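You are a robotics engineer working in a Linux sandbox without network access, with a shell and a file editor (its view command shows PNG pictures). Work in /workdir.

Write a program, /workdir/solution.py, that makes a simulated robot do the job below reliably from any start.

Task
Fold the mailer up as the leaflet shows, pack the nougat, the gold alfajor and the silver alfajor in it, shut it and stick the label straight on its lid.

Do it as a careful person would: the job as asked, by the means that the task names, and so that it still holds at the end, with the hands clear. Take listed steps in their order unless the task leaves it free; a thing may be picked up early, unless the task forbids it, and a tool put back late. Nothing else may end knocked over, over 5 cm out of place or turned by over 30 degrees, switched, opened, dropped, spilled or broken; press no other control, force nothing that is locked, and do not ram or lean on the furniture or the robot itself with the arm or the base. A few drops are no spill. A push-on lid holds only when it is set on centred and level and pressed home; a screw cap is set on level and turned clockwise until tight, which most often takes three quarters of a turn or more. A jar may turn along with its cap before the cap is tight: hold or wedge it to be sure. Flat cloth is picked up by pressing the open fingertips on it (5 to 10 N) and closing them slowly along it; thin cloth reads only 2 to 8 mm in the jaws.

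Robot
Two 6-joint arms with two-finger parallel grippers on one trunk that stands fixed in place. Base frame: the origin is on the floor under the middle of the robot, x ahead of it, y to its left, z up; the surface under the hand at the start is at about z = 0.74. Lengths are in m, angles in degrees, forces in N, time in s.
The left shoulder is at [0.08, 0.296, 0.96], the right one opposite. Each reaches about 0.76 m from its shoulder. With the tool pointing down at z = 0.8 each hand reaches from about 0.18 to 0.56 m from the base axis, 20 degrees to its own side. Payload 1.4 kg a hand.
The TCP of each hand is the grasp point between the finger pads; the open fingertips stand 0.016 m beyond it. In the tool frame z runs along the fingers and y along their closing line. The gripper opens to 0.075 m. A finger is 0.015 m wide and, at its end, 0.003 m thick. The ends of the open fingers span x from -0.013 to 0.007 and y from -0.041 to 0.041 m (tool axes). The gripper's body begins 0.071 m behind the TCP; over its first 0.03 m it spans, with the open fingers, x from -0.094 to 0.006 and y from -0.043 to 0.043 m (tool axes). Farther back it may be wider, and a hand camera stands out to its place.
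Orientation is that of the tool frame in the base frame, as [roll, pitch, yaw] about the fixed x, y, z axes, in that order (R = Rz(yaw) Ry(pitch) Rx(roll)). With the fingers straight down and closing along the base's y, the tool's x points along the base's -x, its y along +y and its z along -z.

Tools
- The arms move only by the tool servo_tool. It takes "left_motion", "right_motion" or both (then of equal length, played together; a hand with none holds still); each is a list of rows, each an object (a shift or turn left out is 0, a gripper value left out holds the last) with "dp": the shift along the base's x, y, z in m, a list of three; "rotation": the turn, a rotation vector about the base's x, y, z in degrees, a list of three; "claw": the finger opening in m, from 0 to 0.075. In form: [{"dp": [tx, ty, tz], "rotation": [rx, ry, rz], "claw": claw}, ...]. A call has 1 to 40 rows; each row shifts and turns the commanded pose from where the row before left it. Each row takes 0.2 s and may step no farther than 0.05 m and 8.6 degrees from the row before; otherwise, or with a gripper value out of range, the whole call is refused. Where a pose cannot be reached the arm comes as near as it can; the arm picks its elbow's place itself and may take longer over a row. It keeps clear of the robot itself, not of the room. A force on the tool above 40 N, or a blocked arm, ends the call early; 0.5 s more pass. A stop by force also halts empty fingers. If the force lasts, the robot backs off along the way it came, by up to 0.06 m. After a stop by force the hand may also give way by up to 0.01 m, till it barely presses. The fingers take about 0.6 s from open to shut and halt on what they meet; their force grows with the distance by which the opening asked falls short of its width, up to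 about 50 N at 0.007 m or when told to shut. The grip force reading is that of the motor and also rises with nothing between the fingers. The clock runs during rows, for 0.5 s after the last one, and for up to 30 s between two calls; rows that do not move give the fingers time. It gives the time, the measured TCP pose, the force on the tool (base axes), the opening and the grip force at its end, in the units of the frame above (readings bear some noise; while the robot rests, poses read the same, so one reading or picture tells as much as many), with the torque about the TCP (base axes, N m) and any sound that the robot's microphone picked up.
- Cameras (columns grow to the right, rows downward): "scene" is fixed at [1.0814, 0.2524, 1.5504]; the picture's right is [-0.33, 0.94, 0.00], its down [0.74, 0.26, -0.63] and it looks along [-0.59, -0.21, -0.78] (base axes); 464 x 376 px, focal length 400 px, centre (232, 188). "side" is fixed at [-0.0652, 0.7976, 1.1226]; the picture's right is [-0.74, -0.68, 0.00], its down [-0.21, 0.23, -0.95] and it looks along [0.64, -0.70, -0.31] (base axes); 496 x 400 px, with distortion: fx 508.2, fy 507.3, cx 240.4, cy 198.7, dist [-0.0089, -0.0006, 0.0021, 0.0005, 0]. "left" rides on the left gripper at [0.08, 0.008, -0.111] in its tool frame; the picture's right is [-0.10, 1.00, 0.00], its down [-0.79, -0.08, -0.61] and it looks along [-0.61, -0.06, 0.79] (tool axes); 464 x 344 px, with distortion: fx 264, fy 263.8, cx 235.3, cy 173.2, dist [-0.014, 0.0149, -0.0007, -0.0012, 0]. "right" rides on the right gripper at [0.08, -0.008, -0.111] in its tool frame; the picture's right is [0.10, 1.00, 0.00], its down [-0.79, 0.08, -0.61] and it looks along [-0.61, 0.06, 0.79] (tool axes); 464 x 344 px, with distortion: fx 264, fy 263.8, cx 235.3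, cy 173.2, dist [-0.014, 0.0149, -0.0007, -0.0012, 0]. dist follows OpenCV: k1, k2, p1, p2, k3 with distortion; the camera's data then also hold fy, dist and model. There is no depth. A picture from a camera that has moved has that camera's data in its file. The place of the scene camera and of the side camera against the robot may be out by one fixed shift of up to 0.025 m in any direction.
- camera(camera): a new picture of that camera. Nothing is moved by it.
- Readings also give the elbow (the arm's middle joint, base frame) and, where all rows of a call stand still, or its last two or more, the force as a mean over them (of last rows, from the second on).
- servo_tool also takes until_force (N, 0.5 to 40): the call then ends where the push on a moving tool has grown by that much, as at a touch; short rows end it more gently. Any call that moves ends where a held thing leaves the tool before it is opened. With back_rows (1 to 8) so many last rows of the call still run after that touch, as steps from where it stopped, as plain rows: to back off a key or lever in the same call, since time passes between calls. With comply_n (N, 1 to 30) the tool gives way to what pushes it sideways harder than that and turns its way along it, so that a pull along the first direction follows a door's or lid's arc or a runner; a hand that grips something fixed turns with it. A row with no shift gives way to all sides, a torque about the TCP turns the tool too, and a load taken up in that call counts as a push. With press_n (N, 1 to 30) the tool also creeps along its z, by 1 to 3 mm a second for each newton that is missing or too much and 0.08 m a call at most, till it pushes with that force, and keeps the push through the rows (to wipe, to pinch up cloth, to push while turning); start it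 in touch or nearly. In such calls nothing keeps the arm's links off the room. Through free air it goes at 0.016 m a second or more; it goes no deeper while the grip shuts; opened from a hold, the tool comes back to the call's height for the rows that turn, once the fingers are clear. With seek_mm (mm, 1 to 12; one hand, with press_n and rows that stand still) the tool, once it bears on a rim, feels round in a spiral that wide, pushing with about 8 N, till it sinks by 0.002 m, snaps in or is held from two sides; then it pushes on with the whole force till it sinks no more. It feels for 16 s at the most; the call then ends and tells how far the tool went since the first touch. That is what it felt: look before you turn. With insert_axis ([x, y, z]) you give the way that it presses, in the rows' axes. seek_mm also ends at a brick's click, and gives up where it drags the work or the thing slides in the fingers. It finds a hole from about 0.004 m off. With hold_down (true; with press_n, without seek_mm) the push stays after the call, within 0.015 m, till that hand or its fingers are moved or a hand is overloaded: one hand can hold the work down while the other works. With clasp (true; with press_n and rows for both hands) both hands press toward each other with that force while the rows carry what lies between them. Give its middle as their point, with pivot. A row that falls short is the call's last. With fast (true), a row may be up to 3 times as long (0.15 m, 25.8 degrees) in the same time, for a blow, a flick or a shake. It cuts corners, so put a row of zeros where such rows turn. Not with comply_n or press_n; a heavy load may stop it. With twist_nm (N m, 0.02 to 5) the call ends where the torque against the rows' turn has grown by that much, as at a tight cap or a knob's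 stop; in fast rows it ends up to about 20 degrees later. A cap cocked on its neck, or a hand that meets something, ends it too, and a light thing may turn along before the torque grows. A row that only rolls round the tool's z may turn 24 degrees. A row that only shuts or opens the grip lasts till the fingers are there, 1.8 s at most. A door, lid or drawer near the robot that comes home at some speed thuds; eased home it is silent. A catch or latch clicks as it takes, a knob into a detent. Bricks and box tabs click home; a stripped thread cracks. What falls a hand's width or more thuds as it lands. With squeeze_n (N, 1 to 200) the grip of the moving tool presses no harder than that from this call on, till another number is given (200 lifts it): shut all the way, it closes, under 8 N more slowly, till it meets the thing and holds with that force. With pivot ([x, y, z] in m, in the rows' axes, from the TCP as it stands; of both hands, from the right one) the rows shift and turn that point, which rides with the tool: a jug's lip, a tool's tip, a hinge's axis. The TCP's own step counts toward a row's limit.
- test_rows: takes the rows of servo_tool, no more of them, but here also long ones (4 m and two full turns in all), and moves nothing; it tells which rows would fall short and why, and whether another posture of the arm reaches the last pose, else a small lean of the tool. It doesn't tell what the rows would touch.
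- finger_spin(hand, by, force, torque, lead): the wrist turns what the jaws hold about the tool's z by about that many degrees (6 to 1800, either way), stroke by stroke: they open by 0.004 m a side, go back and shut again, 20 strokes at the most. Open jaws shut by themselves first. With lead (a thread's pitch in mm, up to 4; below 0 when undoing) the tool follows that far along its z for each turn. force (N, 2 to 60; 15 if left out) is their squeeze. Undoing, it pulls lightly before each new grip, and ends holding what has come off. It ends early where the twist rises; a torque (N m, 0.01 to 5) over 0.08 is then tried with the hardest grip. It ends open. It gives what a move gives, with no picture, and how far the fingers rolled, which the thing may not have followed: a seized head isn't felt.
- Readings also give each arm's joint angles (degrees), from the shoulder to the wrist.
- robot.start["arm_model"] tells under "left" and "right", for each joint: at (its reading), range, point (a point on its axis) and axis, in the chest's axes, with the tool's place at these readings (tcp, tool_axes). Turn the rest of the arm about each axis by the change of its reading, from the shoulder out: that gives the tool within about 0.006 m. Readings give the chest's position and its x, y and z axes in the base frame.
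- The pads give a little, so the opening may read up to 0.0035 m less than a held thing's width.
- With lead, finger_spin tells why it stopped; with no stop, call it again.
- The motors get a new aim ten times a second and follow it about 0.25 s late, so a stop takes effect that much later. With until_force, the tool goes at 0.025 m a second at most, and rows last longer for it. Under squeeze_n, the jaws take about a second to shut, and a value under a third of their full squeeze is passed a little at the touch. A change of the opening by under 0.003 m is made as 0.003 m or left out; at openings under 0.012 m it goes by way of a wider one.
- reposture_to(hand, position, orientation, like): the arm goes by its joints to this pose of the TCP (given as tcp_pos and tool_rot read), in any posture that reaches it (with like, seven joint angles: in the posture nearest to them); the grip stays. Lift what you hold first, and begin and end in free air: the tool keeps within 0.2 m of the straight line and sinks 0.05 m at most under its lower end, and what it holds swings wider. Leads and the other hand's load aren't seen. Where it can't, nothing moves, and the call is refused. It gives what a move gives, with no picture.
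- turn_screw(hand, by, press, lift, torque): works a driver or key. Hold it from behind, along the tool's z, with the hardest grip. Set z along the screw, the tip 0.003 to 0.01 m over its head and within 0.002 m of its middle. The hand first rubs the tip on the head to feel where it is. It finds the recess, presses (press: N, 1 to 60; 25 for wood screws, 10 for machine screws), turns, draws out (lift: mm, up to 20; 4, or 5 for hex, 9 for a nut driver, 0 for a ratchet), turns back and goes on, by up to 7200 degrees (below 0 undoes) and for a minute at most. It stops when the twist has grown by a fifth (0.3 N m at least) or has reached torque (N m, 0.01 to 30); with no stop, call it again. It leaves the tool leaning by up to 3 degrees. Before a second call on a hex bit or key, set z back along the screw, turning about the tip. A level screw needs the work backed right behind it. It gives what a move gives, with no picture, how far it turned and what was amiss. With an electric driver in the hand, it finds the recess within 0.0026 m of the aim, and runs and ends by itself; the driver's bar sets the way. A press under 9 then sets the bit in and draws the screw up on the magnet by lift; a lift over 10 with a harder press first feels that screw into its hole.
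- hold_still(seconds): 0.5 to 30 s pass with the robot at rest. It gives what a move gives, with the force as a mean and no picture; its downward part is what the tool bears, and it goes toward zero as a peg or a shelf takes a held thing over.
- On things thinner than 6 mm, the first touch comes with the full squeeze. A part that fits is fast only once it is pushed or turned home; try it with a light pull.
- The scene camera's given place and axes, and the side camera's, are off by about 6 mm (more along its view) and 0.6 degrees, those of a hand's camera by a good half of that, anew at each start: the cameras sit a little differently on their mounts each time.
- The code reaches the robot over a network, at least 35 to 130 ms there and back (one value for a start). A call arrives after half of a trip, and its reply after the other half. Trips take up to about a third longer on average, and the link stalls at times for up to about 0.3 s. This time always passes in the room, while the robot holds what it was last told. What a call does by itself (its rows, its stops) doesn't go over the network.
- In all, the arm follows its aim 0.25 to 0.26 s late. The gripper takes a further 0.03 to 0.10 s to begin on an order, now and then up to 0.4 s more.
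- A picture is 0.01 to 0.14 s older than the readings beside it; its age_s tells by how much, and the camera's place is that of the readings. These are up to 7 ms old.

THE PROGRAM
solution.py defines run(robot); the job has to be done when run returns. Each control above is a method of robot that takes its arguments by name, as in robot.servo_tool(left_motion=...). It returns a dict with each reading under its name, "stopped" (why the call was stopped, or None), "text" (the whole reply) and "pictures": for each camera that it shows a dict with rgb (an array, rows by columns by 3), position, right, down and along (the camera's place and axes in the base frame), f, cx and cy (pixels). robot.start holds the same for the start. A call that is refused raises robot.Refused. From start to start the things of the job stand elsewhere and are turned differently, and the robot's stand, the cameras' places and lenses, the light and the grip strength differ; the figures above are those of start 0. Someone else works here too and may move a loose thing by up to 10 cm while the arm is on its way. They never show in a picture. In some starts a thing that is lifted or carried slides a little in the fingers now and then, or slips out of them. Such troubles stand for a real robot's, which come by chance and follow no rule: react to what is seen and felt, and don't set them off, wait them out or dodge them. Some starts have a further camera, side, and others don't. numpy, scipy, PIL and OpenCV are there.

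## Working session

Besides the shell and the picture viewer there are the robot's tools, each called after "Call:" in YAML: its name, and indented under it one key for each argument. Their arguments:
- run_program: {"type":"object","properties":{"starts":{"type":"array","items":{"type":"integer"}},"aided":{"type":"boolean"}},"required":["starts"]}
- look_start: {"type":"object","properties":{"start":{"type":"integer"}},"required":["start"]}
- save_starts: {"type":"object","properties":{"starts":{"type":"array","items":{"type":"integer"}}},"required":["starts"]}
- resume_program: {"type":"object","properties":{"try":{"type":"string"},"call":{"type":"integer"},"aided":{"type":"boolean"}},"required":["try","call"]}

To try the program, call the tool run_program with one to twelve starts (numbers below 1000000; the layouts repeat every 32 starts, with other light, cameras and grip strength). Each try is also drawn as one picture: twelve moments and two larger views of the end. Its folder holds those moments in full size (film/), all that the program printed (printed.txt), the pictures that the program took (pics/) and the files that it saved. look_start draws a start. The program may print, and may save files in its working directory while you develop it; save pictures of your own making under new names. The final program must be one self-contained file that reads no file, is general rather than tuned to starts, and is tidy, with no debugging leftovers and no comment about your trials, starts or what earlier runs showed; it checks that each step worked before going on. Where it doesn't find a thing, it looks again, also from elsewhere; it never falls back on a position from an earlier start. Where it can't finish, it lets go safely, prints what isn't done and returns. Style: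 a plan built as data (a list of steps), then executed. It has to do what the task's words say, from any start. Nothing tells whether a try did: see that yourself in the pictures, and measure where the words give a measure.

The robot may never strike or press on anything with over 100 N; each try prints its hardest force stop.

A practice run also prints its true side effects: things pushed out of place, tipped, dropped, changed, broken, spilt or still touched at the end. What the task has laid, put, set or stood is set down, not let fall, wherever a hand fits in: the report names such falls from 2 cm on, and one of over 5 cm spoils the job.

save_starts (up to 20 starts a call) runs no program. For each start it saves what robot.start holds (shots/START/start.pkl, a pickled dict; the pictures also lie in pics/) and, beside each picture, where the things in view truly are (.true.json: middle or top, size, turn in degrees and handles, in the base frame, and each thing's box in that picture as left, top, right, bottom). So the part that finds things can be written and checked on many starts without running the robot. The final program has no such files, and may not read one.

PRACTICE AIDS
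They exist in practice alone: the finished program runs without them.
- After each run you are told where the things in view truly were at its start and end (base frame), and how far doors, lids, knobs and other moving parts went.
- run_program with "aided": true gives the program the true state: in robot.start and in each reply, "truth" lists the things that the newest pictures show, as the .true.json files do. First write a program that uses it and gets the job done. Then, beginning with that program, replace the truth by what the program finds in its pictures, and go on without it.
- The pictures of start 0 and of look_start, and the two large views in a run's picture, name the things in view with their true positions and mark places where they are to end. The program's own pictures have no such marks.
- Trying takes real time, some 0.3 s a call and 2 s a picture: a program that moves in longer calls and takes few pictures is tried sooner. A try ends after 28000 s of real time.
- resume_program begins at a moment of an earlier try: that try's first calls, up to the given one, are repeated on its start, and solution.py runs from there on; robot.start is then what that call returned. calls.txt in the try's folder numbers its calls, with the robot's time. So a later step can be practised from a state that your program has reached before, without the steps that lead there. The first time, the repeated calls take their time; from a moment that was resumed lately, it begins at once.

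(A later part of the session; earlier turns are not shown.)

Call:
run_program:
  starts: [158,147,139,136]
  aided: true

```text
start 158: the program ran to its end; ended at 402 s after 249 calls; force stops 1, the hardest at 40 N; side effects: none; picture: runs/072_start158/film.png
truly, at the start (base frame, m): mailer middle [0.463, -0.04, 0.741], turned -62.0 degrees; nougat middle [0.772, 0.15, 0.748], turned 73.0 degrees; mailer inside top [0.467, -0.038, 0.743], turned -62.0 degrees; gold alfajor middle [0.402, -0.321, 0.749], turned -95.0 degrees; silver alfajor middle [0.513, -0.478, 0.749], turned 34.0 degrees; label middle [0.563, -0.32, 0.815], turned -107.0 degrees; mailer left front ear middle [0.336, 0.01, 0.741], turned to -0.0 degrees (shut 90.0, open 0.0); mailer left wall top middle [0.388, 0.101, 0.741], turned to 0.0 degrees (shut 90.0, open 0.0); mailer left inner wall middle [0.37, 0.136, 0.741], turned to 0.0 degrees (shut 90.0, open 0.0); mailer left outer wall middle [0.407, 0.066, 0.741], turned to -0.0 degrees (shut 90.0, open 0.0); mailer front wall middle [0.384, -0.082, 0.741], turned to -0.0 degrees (shut 90.0, open 0.0); mailer left back ear middle [0.493, 0.094, 0.741], turned to 0.0 degrees (shut 90.0, open 0.0); mailer right front ear middle [0.434, -0.174, 0.741], turned to -0.0 degrees (shut 90.0, open 0.0); mailer back wall middle [0.543, 0.003, 0.741], turned to -0.0 degrees (shut 90.0, open 0.0); steel spout middle [0.391, -0.775, 0.764], turned -90.0 degrees; mailer right outer wall middle [0.52, -0.146, 0.741], turned to -0.0 degrees (shut 90.0, open 0.0)
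truly, at the end (base frame, m): mailer middle [0.389, 0.153, 0.742], turned -84.0 degrees; nougat middle [0.772, 0.15, 0.748], turned 73.0 degrees; mailer inside top [0.393, 0.153, 0.743], turned -84.0 degrees; gold alfajor middle [0.402, -0.321, 0.749], turned -95.0 degrees; silver alfajor middle [0.513, -0.478, 0.749], turned 34.0 degrees; label middle [0.563, -0.32, 0.815], turned -107.0 degrees; mailer front wall middle [0.329, 0.147, 0.777], turned to 80.5 degrees (shut 90.0, open 0.0); mailer left front ear middle [0.318, 0.25, 0.776], turned to -1.2 degrees (shut 90.0, open 0.0); mailer left outer wall middle [0.376, 0.272, 0.742], turned to -0.0 degrees (shut 90.0, open 0.0); mailer left wall top middle [0.372, 0.312, 0.741], turned to -0.0 degrees (shut 90.0, open 0.0); mailer right front ear middle [0.339, 0.043, 0.776], turned to -1.2 degrees (shut 90.0, open 0.0); mailer left inner wall middle [0.368, 0.351, 0.741], turned to -0.0 degrees (shut 90.0, open 0.0); mailer left back ear middle [0.467, 0.265, 0.742], turned to 0.1 degrees (shut 90.0, open 0.0); mailer back wall middle [0.479, 0.162, 0.742], turned to 0.0 degrees (shut 90.0, open 0.0); mailer right outer wall middle [0.401, 0.033, 0.742], turned to 0.0 degrees (shut 90.0, open 0.0); mailer right back ear middle [0.488, 0.059, 0.742], turned to 0.3 degrees (shut 90.0, open 0.0)
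truly, parts that move: mailer left front ear turns from 90 (shut) to 0 (open) degrees: -0 at the start, -2.8 to -0 on the way, -1.2 at the end; mailer left wall top turns from 90 (shut) to 0 (open) degrees: 0 at the start, 0 to 0 on the way, -0 at the end; mailer left inner wall turns from 90 (shut) to 0 (open) degrees: 0 at the start, 0 to 0 on the way, -0 at the end; mailer left outer wall turns from 90 (shut) to 0 (open) degrees: -0 at the start, -0 to 0.2 on the way, -0 at the end; mailer front wall turns from 90 (shut) to 0 (open) degrees: -0 at the start, -0 to 136.9 on the way, 80.5 at the end; mailer left back ear turns from 90 (shut) to 0 (open) degrees: 0 at the start, 0 to 0.1 on the way, 0.1 at the end; mailer right front ear turns from 90 (shut) to 0 (open) degrees: -0 at the start, -2.8 to -0 on the way, -1.2 at the end; mailer back wall turns from 90 (shut) to 0 (open) degrees: -0 at the start, -0.9 to -0 on the way, 0 at the end
  press   l off[-4 0 -1] F[ -1.4 -0.6 -12.2] f32 M[0.386, 0.16, 0.742] 6
   [202 servo_tool] stopped in row 1 (left hand): the held thing left the tool; the commanded pose is now the measured one
cut short stopped in row 1 (left hand): the held thing left the tool; the commanded pose is now the measured one []
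  opening 0.0482 0.07000297166676042
  look [(69, 92), (99, 114), (128, 136)] err 0.1 -3.7 -0.2 f 32/33
PLAN Pry front ['left', -1, 48] cost 0.16 worst 0.07 1 side=-0.821 along=0.0404 pitch=1.77 end pitch=26.9 call 208
  look [(70, 91), (97, 116), (130, 137)] err -0.2 -3.4 -0.2 f 33/33
  near    l off[ 0 -1 1] F[ 0.2 0.2 -0.7] f33 M[0.386, 0.16, 0.742] 6
  press   l off[-2 0 -1] F[ -1.6 -0.4 -12.1] f33 M[0.386, 0.16, 0.742] 6
  opening 0.0478 0.07003928223629514
  look [(70, 85), (105, 113), (126, 137)] err -0.7 -3.4 -0.3 f 32/33
PLAN Pry front ['left', -1, 48] cost 0.12 worst 0.05 1 side=-0.324 along=0.04 pitch=1.91 end pitch=24.5 call 221
  look [(70, 86), (96, 115), (126, 137)] err -0.8 -2.9 -0.2 f 33/33
  near    l off[-1 0 0] F[ 0.2 0. -0.4] f33 M[0.382, 0.158, 0.742] 7
  press   l off[-4 0 -2] F[ -1.5 -0.5 -11.7] b-1 f33 M[0.38, 0.158, 0.752] 6
  opening 0.0675 0.07001709590086883
  roll    l off[ 3 -1 -7] F[ 0.7 0.2 -9.2] f94 M[0.381, 0.158, 0.741] 7
  opening 0.0471
  leave   l off[0 0 0] F[-0.2 -0.1 -0.4] f46 M[0.383, 0.159, 0.741] 7
  look [(63, 78), (78, 95), (125, 137)] err -1.8 -3.4 0.2 f 46/46
== saved 5 call 234 sim 363 real 598 {'camera': [114, 79, 114, 0], 'servo_tool': [113, 359, 0, 354], 'hold_still': [1, 6, 0, 4], 'reposture_to': [6, 7, 0, 5]}
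STEP 5 Carry
PLAN Carry front ['left', 1, 32] cost 2.04 worst 0.41 5 u=-0.0974 v=0.00516 aim=-49.4 call 234
  look [(64, 80), (152, 178), (126, 137)] err 0.5 -4.3 0.1 f 46/46
  around  l off[1 0 1] F[ 0.8 -1.9 -2. ] f46 M[0.383, 0.159, 0.741] 7
  shut    l off[13 -5 10] F[-0. -0.9 -4.2] f74 M[0.405, 0.155, 0.741] 6
  opening 0.0025
  fold    l off[20 -5 9] F[ -2.9 -1.1 -10.1] f137 Lfe-2 Rfe-2 M[0.402, 0.154, 0.741] 7
  dwell   l off[20 -5 8] F[ -2.8 -1. -10.1] f137 Lfe-3 Rfe-3 M[0.402, 0.154, 0.741] 7
  ease    l off[ 0 -7 11] F[ 2.4 -3.2 -7.9] f82 Lfe-1 Rfe-1 M[0.388, 0.151, 0.742] 6
  leave   l off[1 0 1] F[ 0.2 -0.2 -0.1] f80 Lfe-1 Rfe-1 M[0.389, 0.153, 0.742] 6
  look [(68, 83), (146, 303), (103, 137)] err -4.9 -3.1 -0.7 f 85/80
== saved 6 call 249 sim 401 real 674 {'camera': [120, 83, 120, 0], 'servo_tool': [121, 409, 0, 385], 'hold_still': [2, 22, 0, 12], 'reposture_to': [6, 7, 0, 5]}

start 147: the program ran to its end; ended at 319 s after 178 calls; force stops 0; side effects: none; picture: runs/072_start147/film.png
truly, at the start (base frame, m): mailer middle [0.289, 0.106, 0.741], turned -79.0 degrees; nougat middle [0.718, 0.239, 0.748], turned 51.0 degrees; mailer inside top [0.293, 0.107, 0.743], turned -79.0 degrees; gold alfajor middle [0.238, -0.167, 0.749], turned 155.0 degrees; silver alfajor middle [0.351, -0.365, 0.749], turned 113.0 degrees; label middle [0.414, -0.235, 0.815], turned -89.0 degrees; mailer back wall middle [0.378, 0.124, 0.741], turned to -0.0 degrees (shut 90.0, open 0.0); mailer right back ear middle [0.396, 0.021, 0.741], turned to 0.0 degrees (shut 90.0, open 0.0); mailer right outer wall middle [0.312, -0.012, 0.741], turned to -0.0 degrees (shut 90.0, open 0.0); mailer front wall middle [0.2, 0.088, 0.741], turned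 to -0.0 degrees (shut 90.0, open 0.0); mailer left back ear middle [0.356, 0.225, 0.741], turned to 0.0 degrees (shut 90.0, open 0.0); mailer left outer wall middle [0.266, 0.224, 0.741], turned to -0.0 degrees (shut 90.0, open 0.0); mailer lid middle [0.465, 0.141, 0.741], turned to -0.0 degrees (shut 90.0, open 0.0); mailer right front ear middle [0.222, -0.013, 0.741], turned to -0.0 degrees (shut 90.0, open 0.0); mailer right wall top middle [0.32, -0.051, 0.741], turned to 0.0 degrees (shut 90.0, open 0.0); mailer left front ear middle [0.181, 0.191, 0.741], turned to -0.0 degrees (shut 90.0, open 0.0)
truly, at the end (base frame, m): mailer middle [0.385, 0.156, 0.741], turned -89.0 degrees; nougat middle [0.723, 0.242, 0.748], turned 51.0 degrees; mailer inside top [0.389, 0.156, 0.743], turned -89.0 degrees; gold alfajor middle [0.238, -0.167, 0.749], turned 155.0 degrees; silver alfajor middle [0.351, -0.365, 0.749], turned 113.0 degrees; label middle [0.414, -0.235, 0.815], turned -89.0 degrees; mailer right front ear middle [0.327, 0.051, 0.776], turned to -1.2 degrees (shut 90.0, open 0.0); mailer front wall middle [0.325, 0.155, 0.777], turned to 81.5 degrees (shut 90.0, open 0.0); mailer right outer wall middle [0.387, 0.036, 0.742], turned to 0.0 degrees (shut 90.0, open 0.0); mailer right wall top middle [0.387, -0.004, 0.742], turned to -0.0 degrees (shut 90.0, open 0.0); mailer right inner wall middle [0.388, -0.043, 0.742], turned to 0.0 degrees (shut 90.0, open 0.0); mailer left front ear middle [0.323, 0.259, 0.776], turned to -1.2 degrees (shut 90.0, open 0.0); mailer right back ear middle [0.475, 0.054, 0.742], turned to 0.2 degrees (shut 90.0, open 0.0); mailer back wall middle [0.475, 0.158, 0.741], turned to -0.0 degrees (shut 90.0, open 0.0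); mailer left outer wall middle [0.382, 0.276, 0.742], turned to 0.0 degrees (shut 90.0, open 0.0); mailer left back ear middle [0.472, 0.261, 0.742], turned to 0.1 degrees (shut 90.0, open 0.0)
truly, parts that move: mailer back wall turns from 90 (shut) to 0 (open) degrees: -0 at the start, -0.1 to 0.1 on the way, -0 at the end; mailer right back ear turns from 90 (shut) to 0 (open) degrees: 0 at the start, 0 to 0.2 on the way, 0.2 at the end; mailer right outer wall turns from 90 (shut) to 0 (open) degrees: -0 at the start, -0 to 0.1 on the way, 0 at the end; mailer front wall turns from 90 (shut) to 0 (open) degrees: -0 at the start, -0.7 to 138.3 on the way, 81.5 at the end; mailer left back ear turns from 90 (shut) to 0 (open) degrees: 0 at the start, 0 to 0.1 on the way, 0.1 at the end; mailer left outer wall turns from 90 (shut) to 0 (open) degrees: -0 at the start, -0 to 0.1 on the way, 0 at the end; mailer lid turns from 90 (shut) to 0 (open) degrees: -0 at the start, -0 to -0 on the way, 0 at the end; mailer right front ear turns from 90 (shut) to 0 (open) degrees: -0 at the start, -4.7 to 0.1 on the way, -1.2 at the end
6 -0.5 -12.6]  M[0.384, 0.149, 0.742] 3
  opening 0.0702 0.075
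  roll    l off[-1 4 1] F[ -0.  -0.9 -11.6] f48 M[0.383, 0.149, 0.741] 3
  opening 0.0696
  leave   l off[0 0 0] F[ 0.1 0.1 -0.2] f23 M[0.383, 0.148, 0.742] 3
  look [(391, 405), (96, 115), (175, 196)] err -0.9 -1.1 -0.3 f 23/23
PLAN Pry front ['left', -1, 48] cost 0.15 worst 0.05 1 side=-0.515 along=0.0402 pitch=1.89 end pitch=27 call 145
  look [(395, 408), (105, 117), (175, 196)] err -0.7 -1.0 -0.2 f 23/23
  near    l off[-1 0 0] F[ 0. -0.1 -0. ] f23 M[0.383, 0.148, 0.742] 3
  press   l off[-3 1 0] F[ -1.7 -0.4 -13. ] f23 M[0.383, 0.148, 0.742] 3
  opening 0.0654 0.075
   [153 servo_tool] stopped in row 14 (left hand): the held thing left the tool; the commanded pose is now the measured one
cut short stopped in row 14 (left hand): the held thing left the tool; the commanded pose is now the measured one []
  roll    l off[0 0 0] F[ 0.6 0.8 -0. ] f84 M[0.382, 0.148, 0.741] 3
  opening 0.054
  leave   l off[ 0 1 -1] F[0. 0.1 0.3] f44 M[0.383, 0.148, 0.742] 3
  look [(378, 389), (95, 115), (173, 198)] err -1.2 -1.5 -0.2 f 43/44
== saved 5 call 160 sim 272 real 449 {'camera': [78, 62, 78, 0], 'servo_tool': [79, 256, 0, 266], 'hold_still': [1, 5, 0, 5], 'reposture_to': [2, 2, 0, 2]}
STEP 5 Carry
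PLAN Carry front ['right', -1, 32] cost 2.64 worst 0.47 8 u=-0.0925 v=-0.0167 aim=50 call 160
  look [(395, 415), (297, 322), (147, 188)] err 0.4 -0.3 -0.9 f 39/37
  around  r off[ 0 -2 -1] F[ 0.3 0.5 -0.7] f37 M[0.383, 0.156, 0.742] 1
  shut    r off[1 4 5] F[-0.7 -2.2 0.5] f69 M[0.388, 0.161, 0.742] 0
  opening 0.003
  fold    r off[4 6 2] F[-0.5 -1.9 -6.5] f138 Lfe-4 Rfe-4 M[0.388, 0.161, 0.741] 0
  dwell   r off[5 6 1] F[-0.3 -1.6 -6.5] f138 Lfe-5 Rfe-5 M[0.388, 0.161, 0.741] 0
  ease    r off[ 0 -2 4] F[ 0.8 2.4 -2.8] f82 Lfe-1 Rfe-1 M[0.385, 0.156, 0.742] 1
   [172 servo_tool] right hand out of reach, approached as far as the arm can: row 1 (row 1: the arm can't take that pose from this posture; short by 0.0 m and 3.0 degrees)
cut short None ["right hand out of reach, approached as far as the arm can: row 1 (row 1: the arm can't take that pose from this posture; short by 0.0 m and 3.0 degrees)"]
  leave   r off[ 1 0 -1] F[-0.3 -1.  0.5] f82 Lfe-1 Rfe-1 M[0.385, 0.156, 0.741] 1
  look [(390, 408), (285, 339), (139, 203)] err 0.1 0.1 -0.3 f 82/82
== saved 6 call 178 sim 319 real 527 {'camera': [84, 66, 84, 0], 'servo_tool': [88, 304, 0, 303], 'hold_still': [2, 19, 0, 12], 'reposture_to': [4, 4, 0, 3]}

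start 139: the program ran to its end; ended at 313 s after 170 calls; force stops 0; side effects: none; picture: runs/072_start139/film.png
truly, at the start (base frame, m): mailer middle [0.356, -0.028, 0.741], turned -77.0 degrees; nougat middle [0.56, 0.235, 0.748], turned 66.0 degrees; mailer inside top [0.36, -0.027, 0.743], turned -77.0 degrees; gold alfajor middle [0.24, -0.184, 0.749], turned -53.0 degrees; silver alfajor middle [0.288, -0.279, 0.749], turned 40.0 degrees; label middle [0.423, -0.317, 0.815], turned -81.0 degrees; mailer right inner wall middle [0.403, -0.222, 0.741], turned to -0.0 degrees (shut 90.0, open 0.0); label feeder middle [0.463, -0.311, 0.777], turned -81.0 degrees; mailer right wall top middle [0.394, -0.184, 0.742], turned to -0.0 degrees (shut 90.0, open 0.0); mailer right outer wall middle [0.384, -0.145, 0.741], turned to 0.0 degrees (shut 90.0, open 0.0); mailer left front ear middle [0.246, 0.052, 0.741], turned to -0.0 degrees (shut 90.0, open 0.0); mailer right front ear middle [0.294, -0.15, 0.741], turned to -0.0 degrees (shut 90.0, open 0.0); mailer left outer wall middle [0.329, 0.089, 0.741], turned to 0.0 degrees (shut 90.0, open 0.0); mailer front wall middle [0.269, -0.049, 0.741], turned to 0.0 degrees (shut 90.0, open 0.0); mailer left wall top middle [0.319, 0.127, 0.741], turned to 0.0 degrees (shut 90.0, open 0.0); mailer right back ear middle [0.467, -0.109, 0.741], turned to 0.0 degrees (shut 90.0, open 0.0)
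truly, at the end (base frame, m): mailer middle [0.392, 0.067, 0.742], turned -95.0 degrees; nougat middle [0.561, 0.242, 0.748], turned 69.0 degrees; mailer inside top [0.395, 0.067, 0.743], turned -95.0 degrees; gold alfajor middle [0.24, -0.184, 0.749], turned -53.0 degrees; silver alfajor middle [0.288, -0.279, 0.749], turned 40.0 degrees; label middle [0.423, -0.317, 0.815], turned -81.0 degrees; mailer left front ear middle [0.341, 0.176, 0.776], turned to -1.3 degrees (shut 90.0, open 0.0); mailer front wall middle [0.331, 0.073, 0.777], turned to 80.0 degrees (shut 90.0, open 0.0); mailer left outer wall middle [0.402, 0.187, 0.742], turned to 0.0 degrees (shut 90.0, open 0.0); mailer left wall top middle [0.406, 0.227, 0.742], turned to -0.0 degrees (shut 90.0, open 0.0); mailer right front ear middle [0.322, -0.031, 0.776], turned to -1.3 degrees (shut 90.0, open 0.0); mailer left inner wall middle [0.41, 0.266, 0.742], turned to -0.0 degrees (shut 90.0, open 0.0); mailer left back ear middle [0.49, 0.163, 0.742], turned to 0.1 degrees (shut 90.0, open 0.0); mailer back wall middle [0.482, 0.059, 0.742], turned to -0.0 degrees (shut 90.0, open 0.0); mailer right outer wall middle [0.381, -0.052, 0.742], turned to 0.1 degrees (shut 90.0, open 0.0); mailer right back ear middle [0.471, -0.044, 0.742], turned to 0.2 degrees (shut 90.0, open 0.0)
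truly, parts that move: mailer right inner wall turns from 90 (shut) to 0 (open) degrees: -0 at the start, -0 to -0 on the way, -0 at the end; mailer right wall top turns from 90 (shut) to 0 (open) degrees: -0 at the start, -0 to -0 on the way, 0 at the end; mailer right outer wall turns from 90 (shut) to 0 (open) degrees: 0 at the start, 0 to 0.3 on the way, 0.1 at the end; mailer left front ear turns from 90 (shut) to 0 (open) degrees: -0 at the start, -1.7 to -0 on the way, -1.3 at the end; mailer right front ear turns from 90 (shut) to 0 (open) degrees: -0 at the start, -1.6 to -0 on the way, -1.3 at the end; mailer left outer wall turns from 90 (shut) to 0 (open) degrees: 0 at the start, 0 to 0.1 on the way, 0 at the end; mailer front wall turns from 90 (shut) to 0 (open) degrees: 0 at the start, 0 to 135.8 on the way, 80 at the end; mailer left wall top turns from 90 (shut) to 0 (open) degrees: 0 at the start, 0 to 0 on the way, -0 at the end
libration [0.6 1.5 1.2 1.9 2.1 0.5 1.  1.1 1.9 2.2 1.1 1.3 1.4 1.6 2.7 1.3 0.9 0.9 1.5 1.6] [-0.8 -0.1  1.2  2.8  3.  -1.5] [ 3.1  0.3 -0.2 -1.5  1.8 -0.4] [-0.005   0.0067  0.      0.035   0.0013  0.002  -0.0003 -0.0043]
scene [(396, 425)]
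== saved 4 call 124 sim 218 real 389 {'camera': [66, 52, 66, 0], 'servo_tool': [58, 210, 0, 218]}
STEP 4 Pry
PLAN Pry front ['left', -1, 48] cost 0.07 worst 0.06 1 side=0.413 along=0.0399 pitch=2.02 end pitch=18.1 call 124
  look [(379, 409), (115, 128), (159, 188)] err -0.6 -0.5 0.0
  near    l off[ 1 -3 1] F[ 0.3 0.2 -0.8]  M[0.39, 0.078, 0.741] -4
  press   l off[-1 -1 2] F[ -1.3 -1.2 -14.8]  M[0.39, 0.078, 0.741] -4
  opening 0.0612 0.075
  roll    l off[-4 3 3] F[ 0.6 -1.5 -11.9] f47 M[0.389, 0.079, 0.741] -4
  opening 0.0612
  leave   l off[ 0 -1 0] F[ 0.2 -0. -0.2] f22 M[0.389, 0.076, 0.742] -4
  look [(358, 388), (96, 112), (154, 188)] err 0.4 -0.5 -0.1 f 23/22
PLAN Pry front ['left', -1, 48] cost 0.16 worst 0.05 1 side=-0.496 along=0.04 pitch=2.1 end pitch=27.9 call 140
  look [(361, 391), (100, 118), (155, 187)] err 0.4 -0.6 -0.1 f 22/22
  near    l off[0 0 2] F[-0.  0.2 -1.4] f22 M[0.389, 0.076, 0.742] -4
  press   l off[-1 -2 0] F[ -1.6 -1.3 -12.8] f22 M[0.389, 0.076, 0.741] -4
  opening 0.0703 0.075
  roll    l off[ 1 1 -6] F[ 0.5 -0.2 -9.7]  M[0.388, 0.076, 0.741] -4
  opening 0.0536
  leave   l off[-1 1 0] F[-0.4 0.1 -0.7] f45 M[0.388, 0.076, 0.742] -4
  look [(357, 386), (93, 110), (107, 171)] err -0.1 -0.5 0.0 f 45/45
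== saved 5 call 155 sim 275 real 455 {'camera': [78, 59, 78, 0], 'servo_tool': [76, 262, 0, 270], 'hold_still': [1, 4, 0, 5]}
STEP 5 Carry
PLAN Carry front ['left', 1, 32] cost 2.23 worst 0.58 5 u=-0.0976 v=0.00577 aim=-50 call 155
  look [(377, 406), (145, 182), (139, 189)] err 0.6 0.0 -0.0 f 47/45
  around  l off[0 1 1] F[ 1.2 -2.8 -3.2] f45 M[0.388, 0.076, 0.742] -4
  shut    l off[ 7 -6 12] F[ 0.8 -1.4 -4.8] f74 M[0.404, 0.066, 0.742] -6
  opening 0.0024
  fold    l off[19 -8 10] F[-1.4 -0.3 -9.2] f136 Lfe-1 Rfe-1 M[0.404, 0.066, 0.741] -6
  dwell   l off[19 -8 10] F[-1.3 -0.3 -9.3] f136 Lfe-2 Rfe-2 M[0.403, 0.066, 0.741] -6
  ease    l off[-1 -7 13] F[ 3.4 -4.4 -8.1] f82 Lfe-1 Rfe-1 M[0.391, 0.067, 0.742] -5
  leave   l off[-1 0 0] F[ 0.2 -0.1 0.3] f80 Lfe-1 Rfe-1 M[0.392, 0.067, 0.742] -5
  look [(374, 406), (138, 188), (156, 217)] err 0.2 -0.2 -0.1 f 81/80
== saved 6 call 170 sim 313 real 537 {'camera': [84, 63, 84, 0], 'servo_tool': [84, 316, 0, 301], 'hold_still': [2, 21, 0, 12]}

start 136: the program ran to its end; ended at 184 s after 113 calls; force stops 0; side effects: none; picture: runs/072_start136/film.png
truly, at the start (base frame, m): mailer middle [0.458, 0.077, 0.741], turned -70.0 degrees; nougat middle [0.787, 0.314, 0.748], turned -1.0 degrees; mailer inside top [0.462, 0.079, 0.743], turned -70.0 degrees; gold alfajor middle [0.354, -0.145, 0.749], turned -60.0 degrees; silver alfajor middle [0.351, -0.232, 0.749], turned 104.0 degrees; label middle [0.519, -0.279, 0.815], turned -121.0 degrees; mailer right front ear middle [0.41, -0.051, 0.741], turned to -0.0 degrees (shut 90.0, open 0.0); mailer left front ear middle [0.338, 0.144, 0.741], turned to -0.0 degrees (shut 90.0, open 0.0); mailer front wall middle [0.373, 0.046, 0.741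], turned to -0.0 degrees (shut 90.0, open 0.0); mailer right outer wall middle [0.499, -0.035, 0.741], turned to -0.0 degrees (shut 90.0, open 0.0); mailer right wall top middle [0.513, -0.073, 0.741], turned to 0.0 degrees (shut 90.0, open 0.0); mailer right inner wall middle [0.527, -0.109, 0.741], turned to 0.0 degrees (shut 90.0, open 0.0); mailer left outer wall middle [0.417, 0.19, 0.741], turned to -0.0 degrees (shut 90.0, open 0.0); mailer left wall top middle [0.403, 0.227, 0.741], turned to 0.0 degrees (shut 90.0, open 0.0); mailer left inner wall middle [0.389, 0.264, 0.741], turned to 0.0 degrees (shut 90.0, open 0.0); label feeder middle [0.553, -0.3, 0.777], turned -121.0 degrees
truly, at the end (base frame, m): mailer middle [0.382, 0.169, 0.741], turned -81.0 degrees; nougat middle [0.787, 0.314, 0.748], turned -1.0 degrees; mailer inside top [0.386, 0.17, 0.743], turned -81.0 degrees; gold alfajor middle [0.354, -0.145, 0.749], turned -60.0 degrees; silver alfajor middle [0.351, -0.232, 0.749], turned 104.0 degrees; label middle [0.519, -0.279, 0.815], turned -121.0 degrees; mailer back wall middle [0.472, 0.183, 0.742], turned to 0.0 degrees (shut 90.0, open 0.0); mailer left back ear middle [0.455, 0.285, 0.742], turned to 0.0 degrees (shut 90.0, open 0.0); mailer left outer wall middle [0.364, 0.288, 0.742], turned to 0.1 degrees (shut 90.0, open 0.0); mailer front wall middle [0.293, 0.155, 0.742], turned to 0.0 degrees (shut 90.0, open 0.0); mailer right back ear middle [0.486, 0.08, 0.742], turned to 0.1 degrees (shut 90.0, open 0.0); mailer right outer wall middle [0.401, 0.05, 0.742], turned to 0.0 degrees (shut 90.0, open 0.0); mailer lid middle [0.56, 0.196, 0.742], turned to -0.0 degrees (shut 90.0, open 0.0); mailer left front ear middle [0.279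, 0.258, 0.742], turned to 0.0 degrees (shut 90.0, open 0.0); mailer left wall top middle [0.358, 0.327, 0.742], turned to 0.0 degrees (shut 90.0, open 0.0); mailer right front ear middle [0.31, 0.053, 0.742], turned to 0.0 degrees (shut 90.0, open 0.0)
truly, parts that move: mailer right front ear turns from 90 (shut) to 0 (open) degrees: -0 at the start, -0 to -0 on the way, 0 at the end; mailer left front ear turns from 90 (shut) to 0 (open) degrees: -0 at the start, -0 to -0 on the way, 0 at the end; mailer front wall turns from 90 (shut) to 0 (open) degrees: -0 at the start, -0 to 0.1 on the way, 0 at the end; mailer right outer wall turns from 90 (shut) to 0 (open) degrees: -0 at the start, -0 to -0 on the way, 0 at the end; mailer right wall top turns from 90 (shut) to 0 (open) degrees: 0 at the start, 0 to 0 on the way, 0 at the end; mailer right inner wall turns from 90 (shut) to 0 (open) degrees: 0 at the start, 0 to 0 on the way, 0 at the end; mailer left outer wall turns from 90 (shut) to 0 (open) degrees: -0 at the start, -0 to 0.1 on the way, 0.1 at the end; mailer left wall top turns from 90 (shut) to 0 (open) degrees: 0 at the start, 0 to 0 on the way, 0 at the end
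-0.1 -6. ]  M[0.413, 0.125, 0.741] 15
  drag    l off[-2 5 -1] F[-1.2 2.1 -6.4]  M[0.395, 0.148, 0.741] 12
  up      l off[ 0 0 -1] F[-0.1 0.  0.5]  M[0.395, 0.148, 0.741] 12
  look [(343, 363), (176, 195), (197, 216)] err 1.0 -1.2 -0.1
slide 3.6 0.0 [0.38  0.175 0.   ]
PLAN Slide  ['left'] cost 0.00 worst 0.00 1 heading=-5.1 pitch=10 u=0.03 call 66
  look [(286, 302), (132, 152), (192, 212)] err 0.1 -1.0 -0.3
  down    l off[0 0 0] F[ 0. -0. -0.2]  M[0.395, 0.148, 0.741] 12
  press   l off[-1 0 0] F[-0. -0. -6.1]  M[0.395, 0.148, 0.741] 12
  drag    l off[-2 4 -1] F[-0.9 2.2 -5.8]  M[0.387, 0.161, 0.741] 10
  up      l off[ 0 -1 -1] F[ 0. -0.1 0.5]  M[0.387, 0.161, 0.741] 10
  look [(300, 318), (180, 190), (187, 208)] err 0.0 -1.4 -0.2
slide 1.9 0.0 [0.38  0.175 0.   ]
PLAN Slide  ['left'] cost 0.00 worst 0.00 1 heading=-5.56 pitch=9.97 u=0.03 call 77
  look [(286, 304), (138, 153), (186, 208)] err -0.2 -1.3 -0.3
  down    l off[0 0 1] F[-0.  0. -0.9]  M[0.387, 0.161, 0.741] 10
  press   l off[-1 1 0] F[-0.1 -0.1 -6. ]  M[0.387, 0.161, 0.741] 10
  drag    l off[-2 5 -1] F[-1.1 2.1 -6.2]  M[0.382, 0.167, 0.741] 9
  up      l off[ 0 0 -1] F[-0.1 0.  0.2]  M[0.382, 0.168, 0.741] 9
  look [(313, 335), (178, 189), (182, 204)] err 0.6 -2.0 -0.3
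slide 1.3 0.0 [0.38  0.175 0.   ]
PLAN Slide  ['left'] cost 0.00 worst 0.00 1 heading=-18.6 pitch=9.96 u=0.0301 call 88
  look [(299, 326), (157, 188), (181, 204)] err 0.6 -2.2 -0.3
  down    l off[ 0 -1 1] F[ 0.2 0. -0.5]  M[0.382, 0.168, 0.741] 9
  press   l off[-2 0 0] F[-0. -0.1 -5.9]  M[0.382, 0.168, 0.741] 9
  drag    l off[-3 -1 -1] F[-0.4 1.7 -5.8]  M[0.382, 0.169, 0.741] 9
  up      l off[-1 2 -1] F[0. 0.2 0.3]  M[0.382, 0.169, 0.742] 9
  look [(323, 341), (207, 235), (185, 205)] err 1.0 -1.5 -0.3
slide 1.3 0.0 [0.38  0.175 0.   ]
PLAN Slide  ['left'] cost 0.00 worst 0.00 1 heading=-6.44 pitch=9.98 u=0.03 call 99
  look [(285, 304), (138, 157), (181, 203)] err 0.6 -1.3 -0.5
  down    l off[0 1 0] F[-0. -0.1 -0.2]  M[0.382, 0.169, 0.742] 9
  press   l off[-1 2 0] F[-0.1 -0.2 -6.3]  M[0.382, 0.169, 0.741] 9
  drag    l off[-2 -1 -1] F[-0.5 1.4 -5.8]  M[0.382, 0.169, 0.741] 9
  up      l off[-1 1 -2] F[0. 0.2 0.5]  M[0.382, 0.169, 0.741] 9
  look [(312, 332), (179, 192), (183, 204)] err 0.9 -1.4 -0.4
slide 1.3 0.0 [0.38  0.175 0.   ]
UNFINISHED 2 the step Slide did not work
   label {'centre': [0.519, -0.279, 0.815], 'size': [0.055, 0.085, 0.0], 'yaw': -121.0, 'tilt': 0, 'foot_top_z': [0.814, 0.816]} [0.0687, 0.0]
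```

```bash
cd /workdir; for s in 158 147 139 136; do echo == $s; grep -h "calibration\|seek\|bounds\|^slide\|  drag\|  press .*M\[\|relocat\|saved [1-4] " runs/072_start$s/printed.txt | awk '/saved 4/{print; exit} {print}' | sed 's/{.*//; s/l off\[[^]]*\]//' | cut -c1-200 | grep -v "  press" ; done
```

```text
== 158
calibration [0.4 0.5 1.1 0.4 0.7 0.8 0.7 0.6 1.4 1.6] [-0.7 -0.4  1.  -0.1  0.6  0.7] [ 0.4 -0.2  0.5 -1.2 -0.7  2.8] [-0.0002  0.001   0.      0.012 ]
== saved 1 call 27 sim 42 real 42 
  seek label 0.80 [ 0.565 -0.312] -16 err [-4.  0.] 0
  seek nougat 0.56 [0.765 0.166] 74 err [-6.  5.] -0
  seek gold alfajor 0.72 [ 0.406 -0.32 ] 0 err [-2. -5.] -0
  seek silver alfajor 0.57 [ 0.519 -0.474] 0 err [-3. -3.] -0
bounds [0.31 0.33] [ 0.74 -0.09]
== saved 2 call 44 sim 62 real 160 
slide 64.2 0.8 [ 0.39   0.145 -4.   ]
  drag    r off[ 0 -1 2] F[ 0.9 2.8 -6.3]  M[0.418, 0.069, 0.741] 14
  relocating [(45, 277), (24, 234), (22, 167)]
slide 13.6 0.0 [0.39  0.175 0.   ]
  drag     F[ 0.4 2.9 -5.9]  M[0.401, 0.119, 0.741] 9
slide 4.3 0.0 [0.39  0.175 0.   ]
  drag     F[-0.  2.5 -5.5]  M[0.396, 0.144, 0.741] 7
slide 1.9 0.0 [0.39  0.175 0.   ]
  drag     F[ 0.1 2.5 -5.6]  M[0.394, 0.156, 0.741] 6
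slide 1.0 0.0 [0.39  0.175 0.   ]
  drag     F[-0.  1.9 -5.7]  M[0.393, 0.161, 0.741] 5
slide 0.7 0.0 [0.39  0.175 0.   ]
== saved 3 call 100 sim 172 real 338 
calibration [0.8 0.9 1.3 1.1 1.2 0.9 1.6 1.2 1.7 2.  1.5 1.8 1.  1.1 2.6 0.8 1.7 1.5 1.7 1.2] [-0.5  0.4 -0.2  0.1  0.5  0.5] [-0.1 -0.   0.5 -1.1 -0.5  2.9] [ 0.0011 -0.0028 -0.0007  0.0056  0.0027 -
== saved 4 call 124 sim 217 real 392 
== 147
calibration [0.3 0.4 0.3 1.1 1.2 1.1 0.9 0.7 1.6 1.2] [-0.2 -0.8  0.9 -0.   0.2  1.3] [ 0.5 -0.5  1.4 -1.8 -0.4 -0.6] [-0.0029  0.0056 -0.0001  0.011 ]
== saved 1 call 27 sim 44 real 42 
  seek label 0.74 [ 0.412 -0.237] 1 err [-7. -5.] -1
  seek nougat 0.64 [0.718 0.246] 51 err [ 5. -3.] -1
  seek gold alfajor 0.53 [ 0.237 -0.174] 0 err [-5. -7.] 0
  seek silver alfajor 0.69 [ 0.349 -0.37 ] 0 err [-10.  -7.] 0
bounds [0.185 0.415] [ 0.59  -0.005]
== saved 2 call 44 sim 64 real 162 
slide 21.8 0.3 [ 0.38  0.16 -4.  ]
  drag     F[ 2.9 1.2 -6.4]  M[0.355, 0.134, 0.741] 7
slide 3.9 0.3 [ 0.38  0.16 -4.  ]
  drag     F[ 2.5 1.1 -6.4]  M[0.376, 0.147, 0.741] 4
slide 0.9 0.1 [0.38 0.16 0.  ]
  drag     F[ 2.3 1.8 -6. ]  M[0.377, 0.148, 0.741] 3
slide 0.6 0.1 [0.38 0.16 0.  ]
== saved 3 call 77 sim 138 real 271 
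calibration [0.4 0.4 0.5 0.9 1.5 0.9 0.8 0.4 1.7 1.5 1.2 1.3 1.  0.9 1.3 0.7 0.6 1.3 1.  0.8] [-0.6 -0.6  0.8 -0.1  0.1  0.9] [ 0.3 -0.3  1.1 -1.7 -0.6 -0.7] [-0.0017  0.0061 -0.0002  0.0105  0.0023  
== saved 4 call 101 sim 182 real 329 
== 139
calibration [0.5 0.8 1.2 1.4 2.2 0.6 0.8 0.8 1.7 1.6] [-0.5  0.1  1.   3.   3.2 -1.1] [ 3.2 -0.2  0.3 -1.7  1.6 -0.7] [-0.0064  0.0063 -0.      0.0375]
== saved 1 call 27 sim 43 real 43 
  seek label 0.79 [ 0.433 -0.307] 12 err [ 2. -6.] 0
  seek nougat 0.64 [0.54  0.256] 70 err [-1. -1.] 1
  seek gold alfajor 0.64 [ 0.242 -0.182] 0 err [ 1. -6.] 0
  seek silver alfajor 0.76 [ 0.296 -0.275] 0 err [ 2. -6.] -0
bounds [0.19  0.335] [ 0.615 -0.1  ]
== saved 2 call 44 sim 64 real 160 
slide 33.9 3.6 [ 0.38   0.085 -8.   ]
  drag    r off[0 2 1] F[ 1.9 2.2 -6.1]  M[0.38, 0.033, 0.741] 4
slide 11.7 3.2 [ 0.39  0.1  -8.  ]
  drag     F[ 1.9 1.7 -6.2]  M[0.389, 0.06, 0.741] -1
slide 5.8 2.5 [ 0.38  0.1  -8.  ]
  drag     F[ 0.5 2.1 -5.8]  M[0.391, 0.072, 0.741] -3
slide 4.0 2.5 [ 0.38  0.1  -8.  ]
  drag     F[ 0.3 1.8 -5.6]  M[0.391, 0.075, 0.741] -3
slide 3.6 2.5 [ 0.38  0.1  -8.  ]
  drag     F[ 0.5 1.1 -6.4]  M[0.389, 0.078, 0.741] -4
slide 3.1 2.5 [ 0.38   0.115 -8.   ]
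== saved 3 call 100 sim 170 real 331 
calibration [0.6 1.5 1.2 1.9 2.1 0.5 1.  1.1 1.9 2.2 1.1 1.3 1.4 1.6 2.7 1.3 0.9 0.9 1.5 1.6] [-0.8 -0.1  1.2  2.8  3.  -1.5] [ 3.1  0.3 -0.2 -1.5  1.8 -0.4] [-0.005   0.0067  0.      0.035   0.0013  
== saved 4 call 124 sim 218 real 389 
== 136
calibration [0.8 1.1 1.  0.9 0.8 0.5 0.7 1.2 1.1 1.3] [ 1.1 -0.7  0.8 -1.8  1.5  0.9] [-0.9  0.1  0.2  0.6 -1.2 -2. ] [-0.0007 -0.0034 -0.0001 -0.0032]
== saved 1 call 27 sim 44 real 40 
  seek label 0.80 [ 0.513 -0.281] -31 err [-5.  1.] 0
  seek nougat 0.67 [0.787 0.312] -2 err [-3.  2.] -1
  seek gold alfajor 0.60 [ 0.349 -0.151] 0 err [-5. -4.] 0
  seek silver alfajor 0.67 [ 0.348 -0.239] 0 err [-3. -5.] 0
bounds [0.29  0.415] [ 0.695 -0.035]
== saved 2 call 44 sim 66 real 159 
slide 25.6 0.0 [0.38  0.175 0.   ]
  drag     F[-0.7 2.5 -5.8]  M[0.413, 0.125, 0.741] 15
slide 7.9 0.0 [0.38  0.175 0.   ]
  drag     F[-1.2 2.1 -6.4]  M[0.395, 0.148, 0.741] 12
slide 3.6 0.0 [0.38  0.175 0.   ]
  drag     F[-0.9 2.2 -5.8]  M[0.387, 0.161, 0.741] 10
slide 1.9 0.0 [0.38  0.175 0.   ]
  drag     F[-1.1 2.1 -6.2]  M[0.382, 0.167, 0.741] 9
slide 1.3 0.0 [0.38  0.175 0.   ]
  drag     F[-0.4 1.7 -5.8]  M[0.382, 0.169, 0.741] 9
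slide 1.3 0.0 [0.38  0.175 0.   ]
  drag     F[-0.5 1.4 -5.8]  M[0.382, 0.169, 0.741] 9
slide 1.3 0.0 [0.38  0.175 0.   ]
```

```bash
cd /workdir; df -h /workdir | tail -1; du -sh runs; awk '/STEP 4/,/saved 5/' runs/072_start158/printed.txt | grep -v "^PLAN\|near\|look" | cut -c1-130 | head -40; ls runs/072_start147/pics | tail -8; sed -n '158,168p' runs/072_start147/calls.txt | cut -c1-200
```

```text
/dev/vda        252G  3.5G   78G   5% /
1.9G	runs
STEP 4 Pry
  press   l off[-2 0 -2] F[ -2.1 -0.5 -12.9]  M[0.393, 0.161, 0.742] 5
  opening 0.0667 0.075
  roll    l off[0 4 0] F[ -0.  -1.2 -11.1] f49 M[0.393, 0.161, 0.741] 5
  opening 0.0667
  leave   l off[1 1 0] F[-0. -0.1 0.2] f24 M[0.393, 0.161, 0.742] 5
  press   l off[-2 1 -1] F[ -1.9 -0.4 -12.4] f24 M[0.393, 0.161, 0.742] 5
  opening 0.0641 0.075
   [147 servo_tool] stopped in row 9 (left hand): the held thing left the tool; the commanded pose is now the measured one
cut short stopped in row 9 (left hand): the held thing left the tool; the commanded pose is now the measured one []
  roll    l off[0 0 0] F[1.2 0.3 1.5] f66 Ro1 M[0.391, 0.161, 0.741] 5
  opening 0.0542
  leave   l off[1 0 0] F[ 0.1 -0.2 -0.1] f32 M[0.393, 0.161, 0.742] 6
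  press   l off[-3 1 -1] F[ -1.6 -0.5 -12.1] f32 M[0.393, 0.161, 0.742] 6
   [164 servo_tool] stopped in row 2 (left hand): the force on the tool passed its limit at 40 N (the readings are from after the 
cut short stopped in row 2 (left hand): the force on the tool passed its limit at 40 N (the readings are from after the stop); the
  opening 0.0484 0.07015316308551905
  press   l off[-2 0 -2] F[ -1.8 -0.5 -11.9] f33 M[0.391, 0.16, 0.741] 6
  opening 0.0493 0.07013222252305647
  press   l off[-1 0 -1] F[ -1.8 -0.6 -11.5] f32 M[0.388, 0.16, 0.741] 6
  opening 0.0482 0.07008010565748642
  press   l off[-4 0 -1] F[ -1.4 -0.6 -12.2] f32 M[0.386, 0.16, 0.742] 6
   [202 servo_tool] stopped in row 1 (left hand): the held thing left the tool; the commanded pose is now the measured one
cut short stopped in row 1 (left hand): the held thing left the tool; the commanded pose is now the measured one []
  opening 0.0482 0.07000297166676042
  press   l off[-2 0 -1] F[ -1.6 -0.4 -12.1] f33 M[0.386, 0.16, 0.742] 6
  opening 0.0478 0.07003928223629514
  press   l off[-4 0 -2] F[ -1.5 -0.5 -11.7] b-1 f33 M[0.38, 0.158, 0.752] 6
  opening 0.0675 0.07001709590086883
  roll    l off[ 3 -1 -7] F[ 0.7 0.2 -9.2] f94 M[0.381, 0.158, 0.741] 7
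  opening 0.0471
  leave   l off[0 0 0] F[-0.2 -0.1 -0.4] f46 M[0.383, 0.159, 0.741] 7
== saved 5 call 234 sim 363 real 598 {'camera': [114, 79, 114, 0], 'servo_tool': [113, 359, 0, 354], 'hold_still': [1, 6, 0, 4], '
188_right.json
188_right.png
200_scene.json
200_scene.png
201_left.json
201_left.png
202_right.json
202_right.png
158 272.3 s camera
159 272.5 s camera
160 272.6 s camera
161 283.5 s servo_tool
162 289.3 s servo_tool
163 289.4 s camera
164 289.6 s camera
165 289.7 s camera
166 292.2 s servo_tool
167 294.6 s servo_tool
168 295.9 s servo_tool
```

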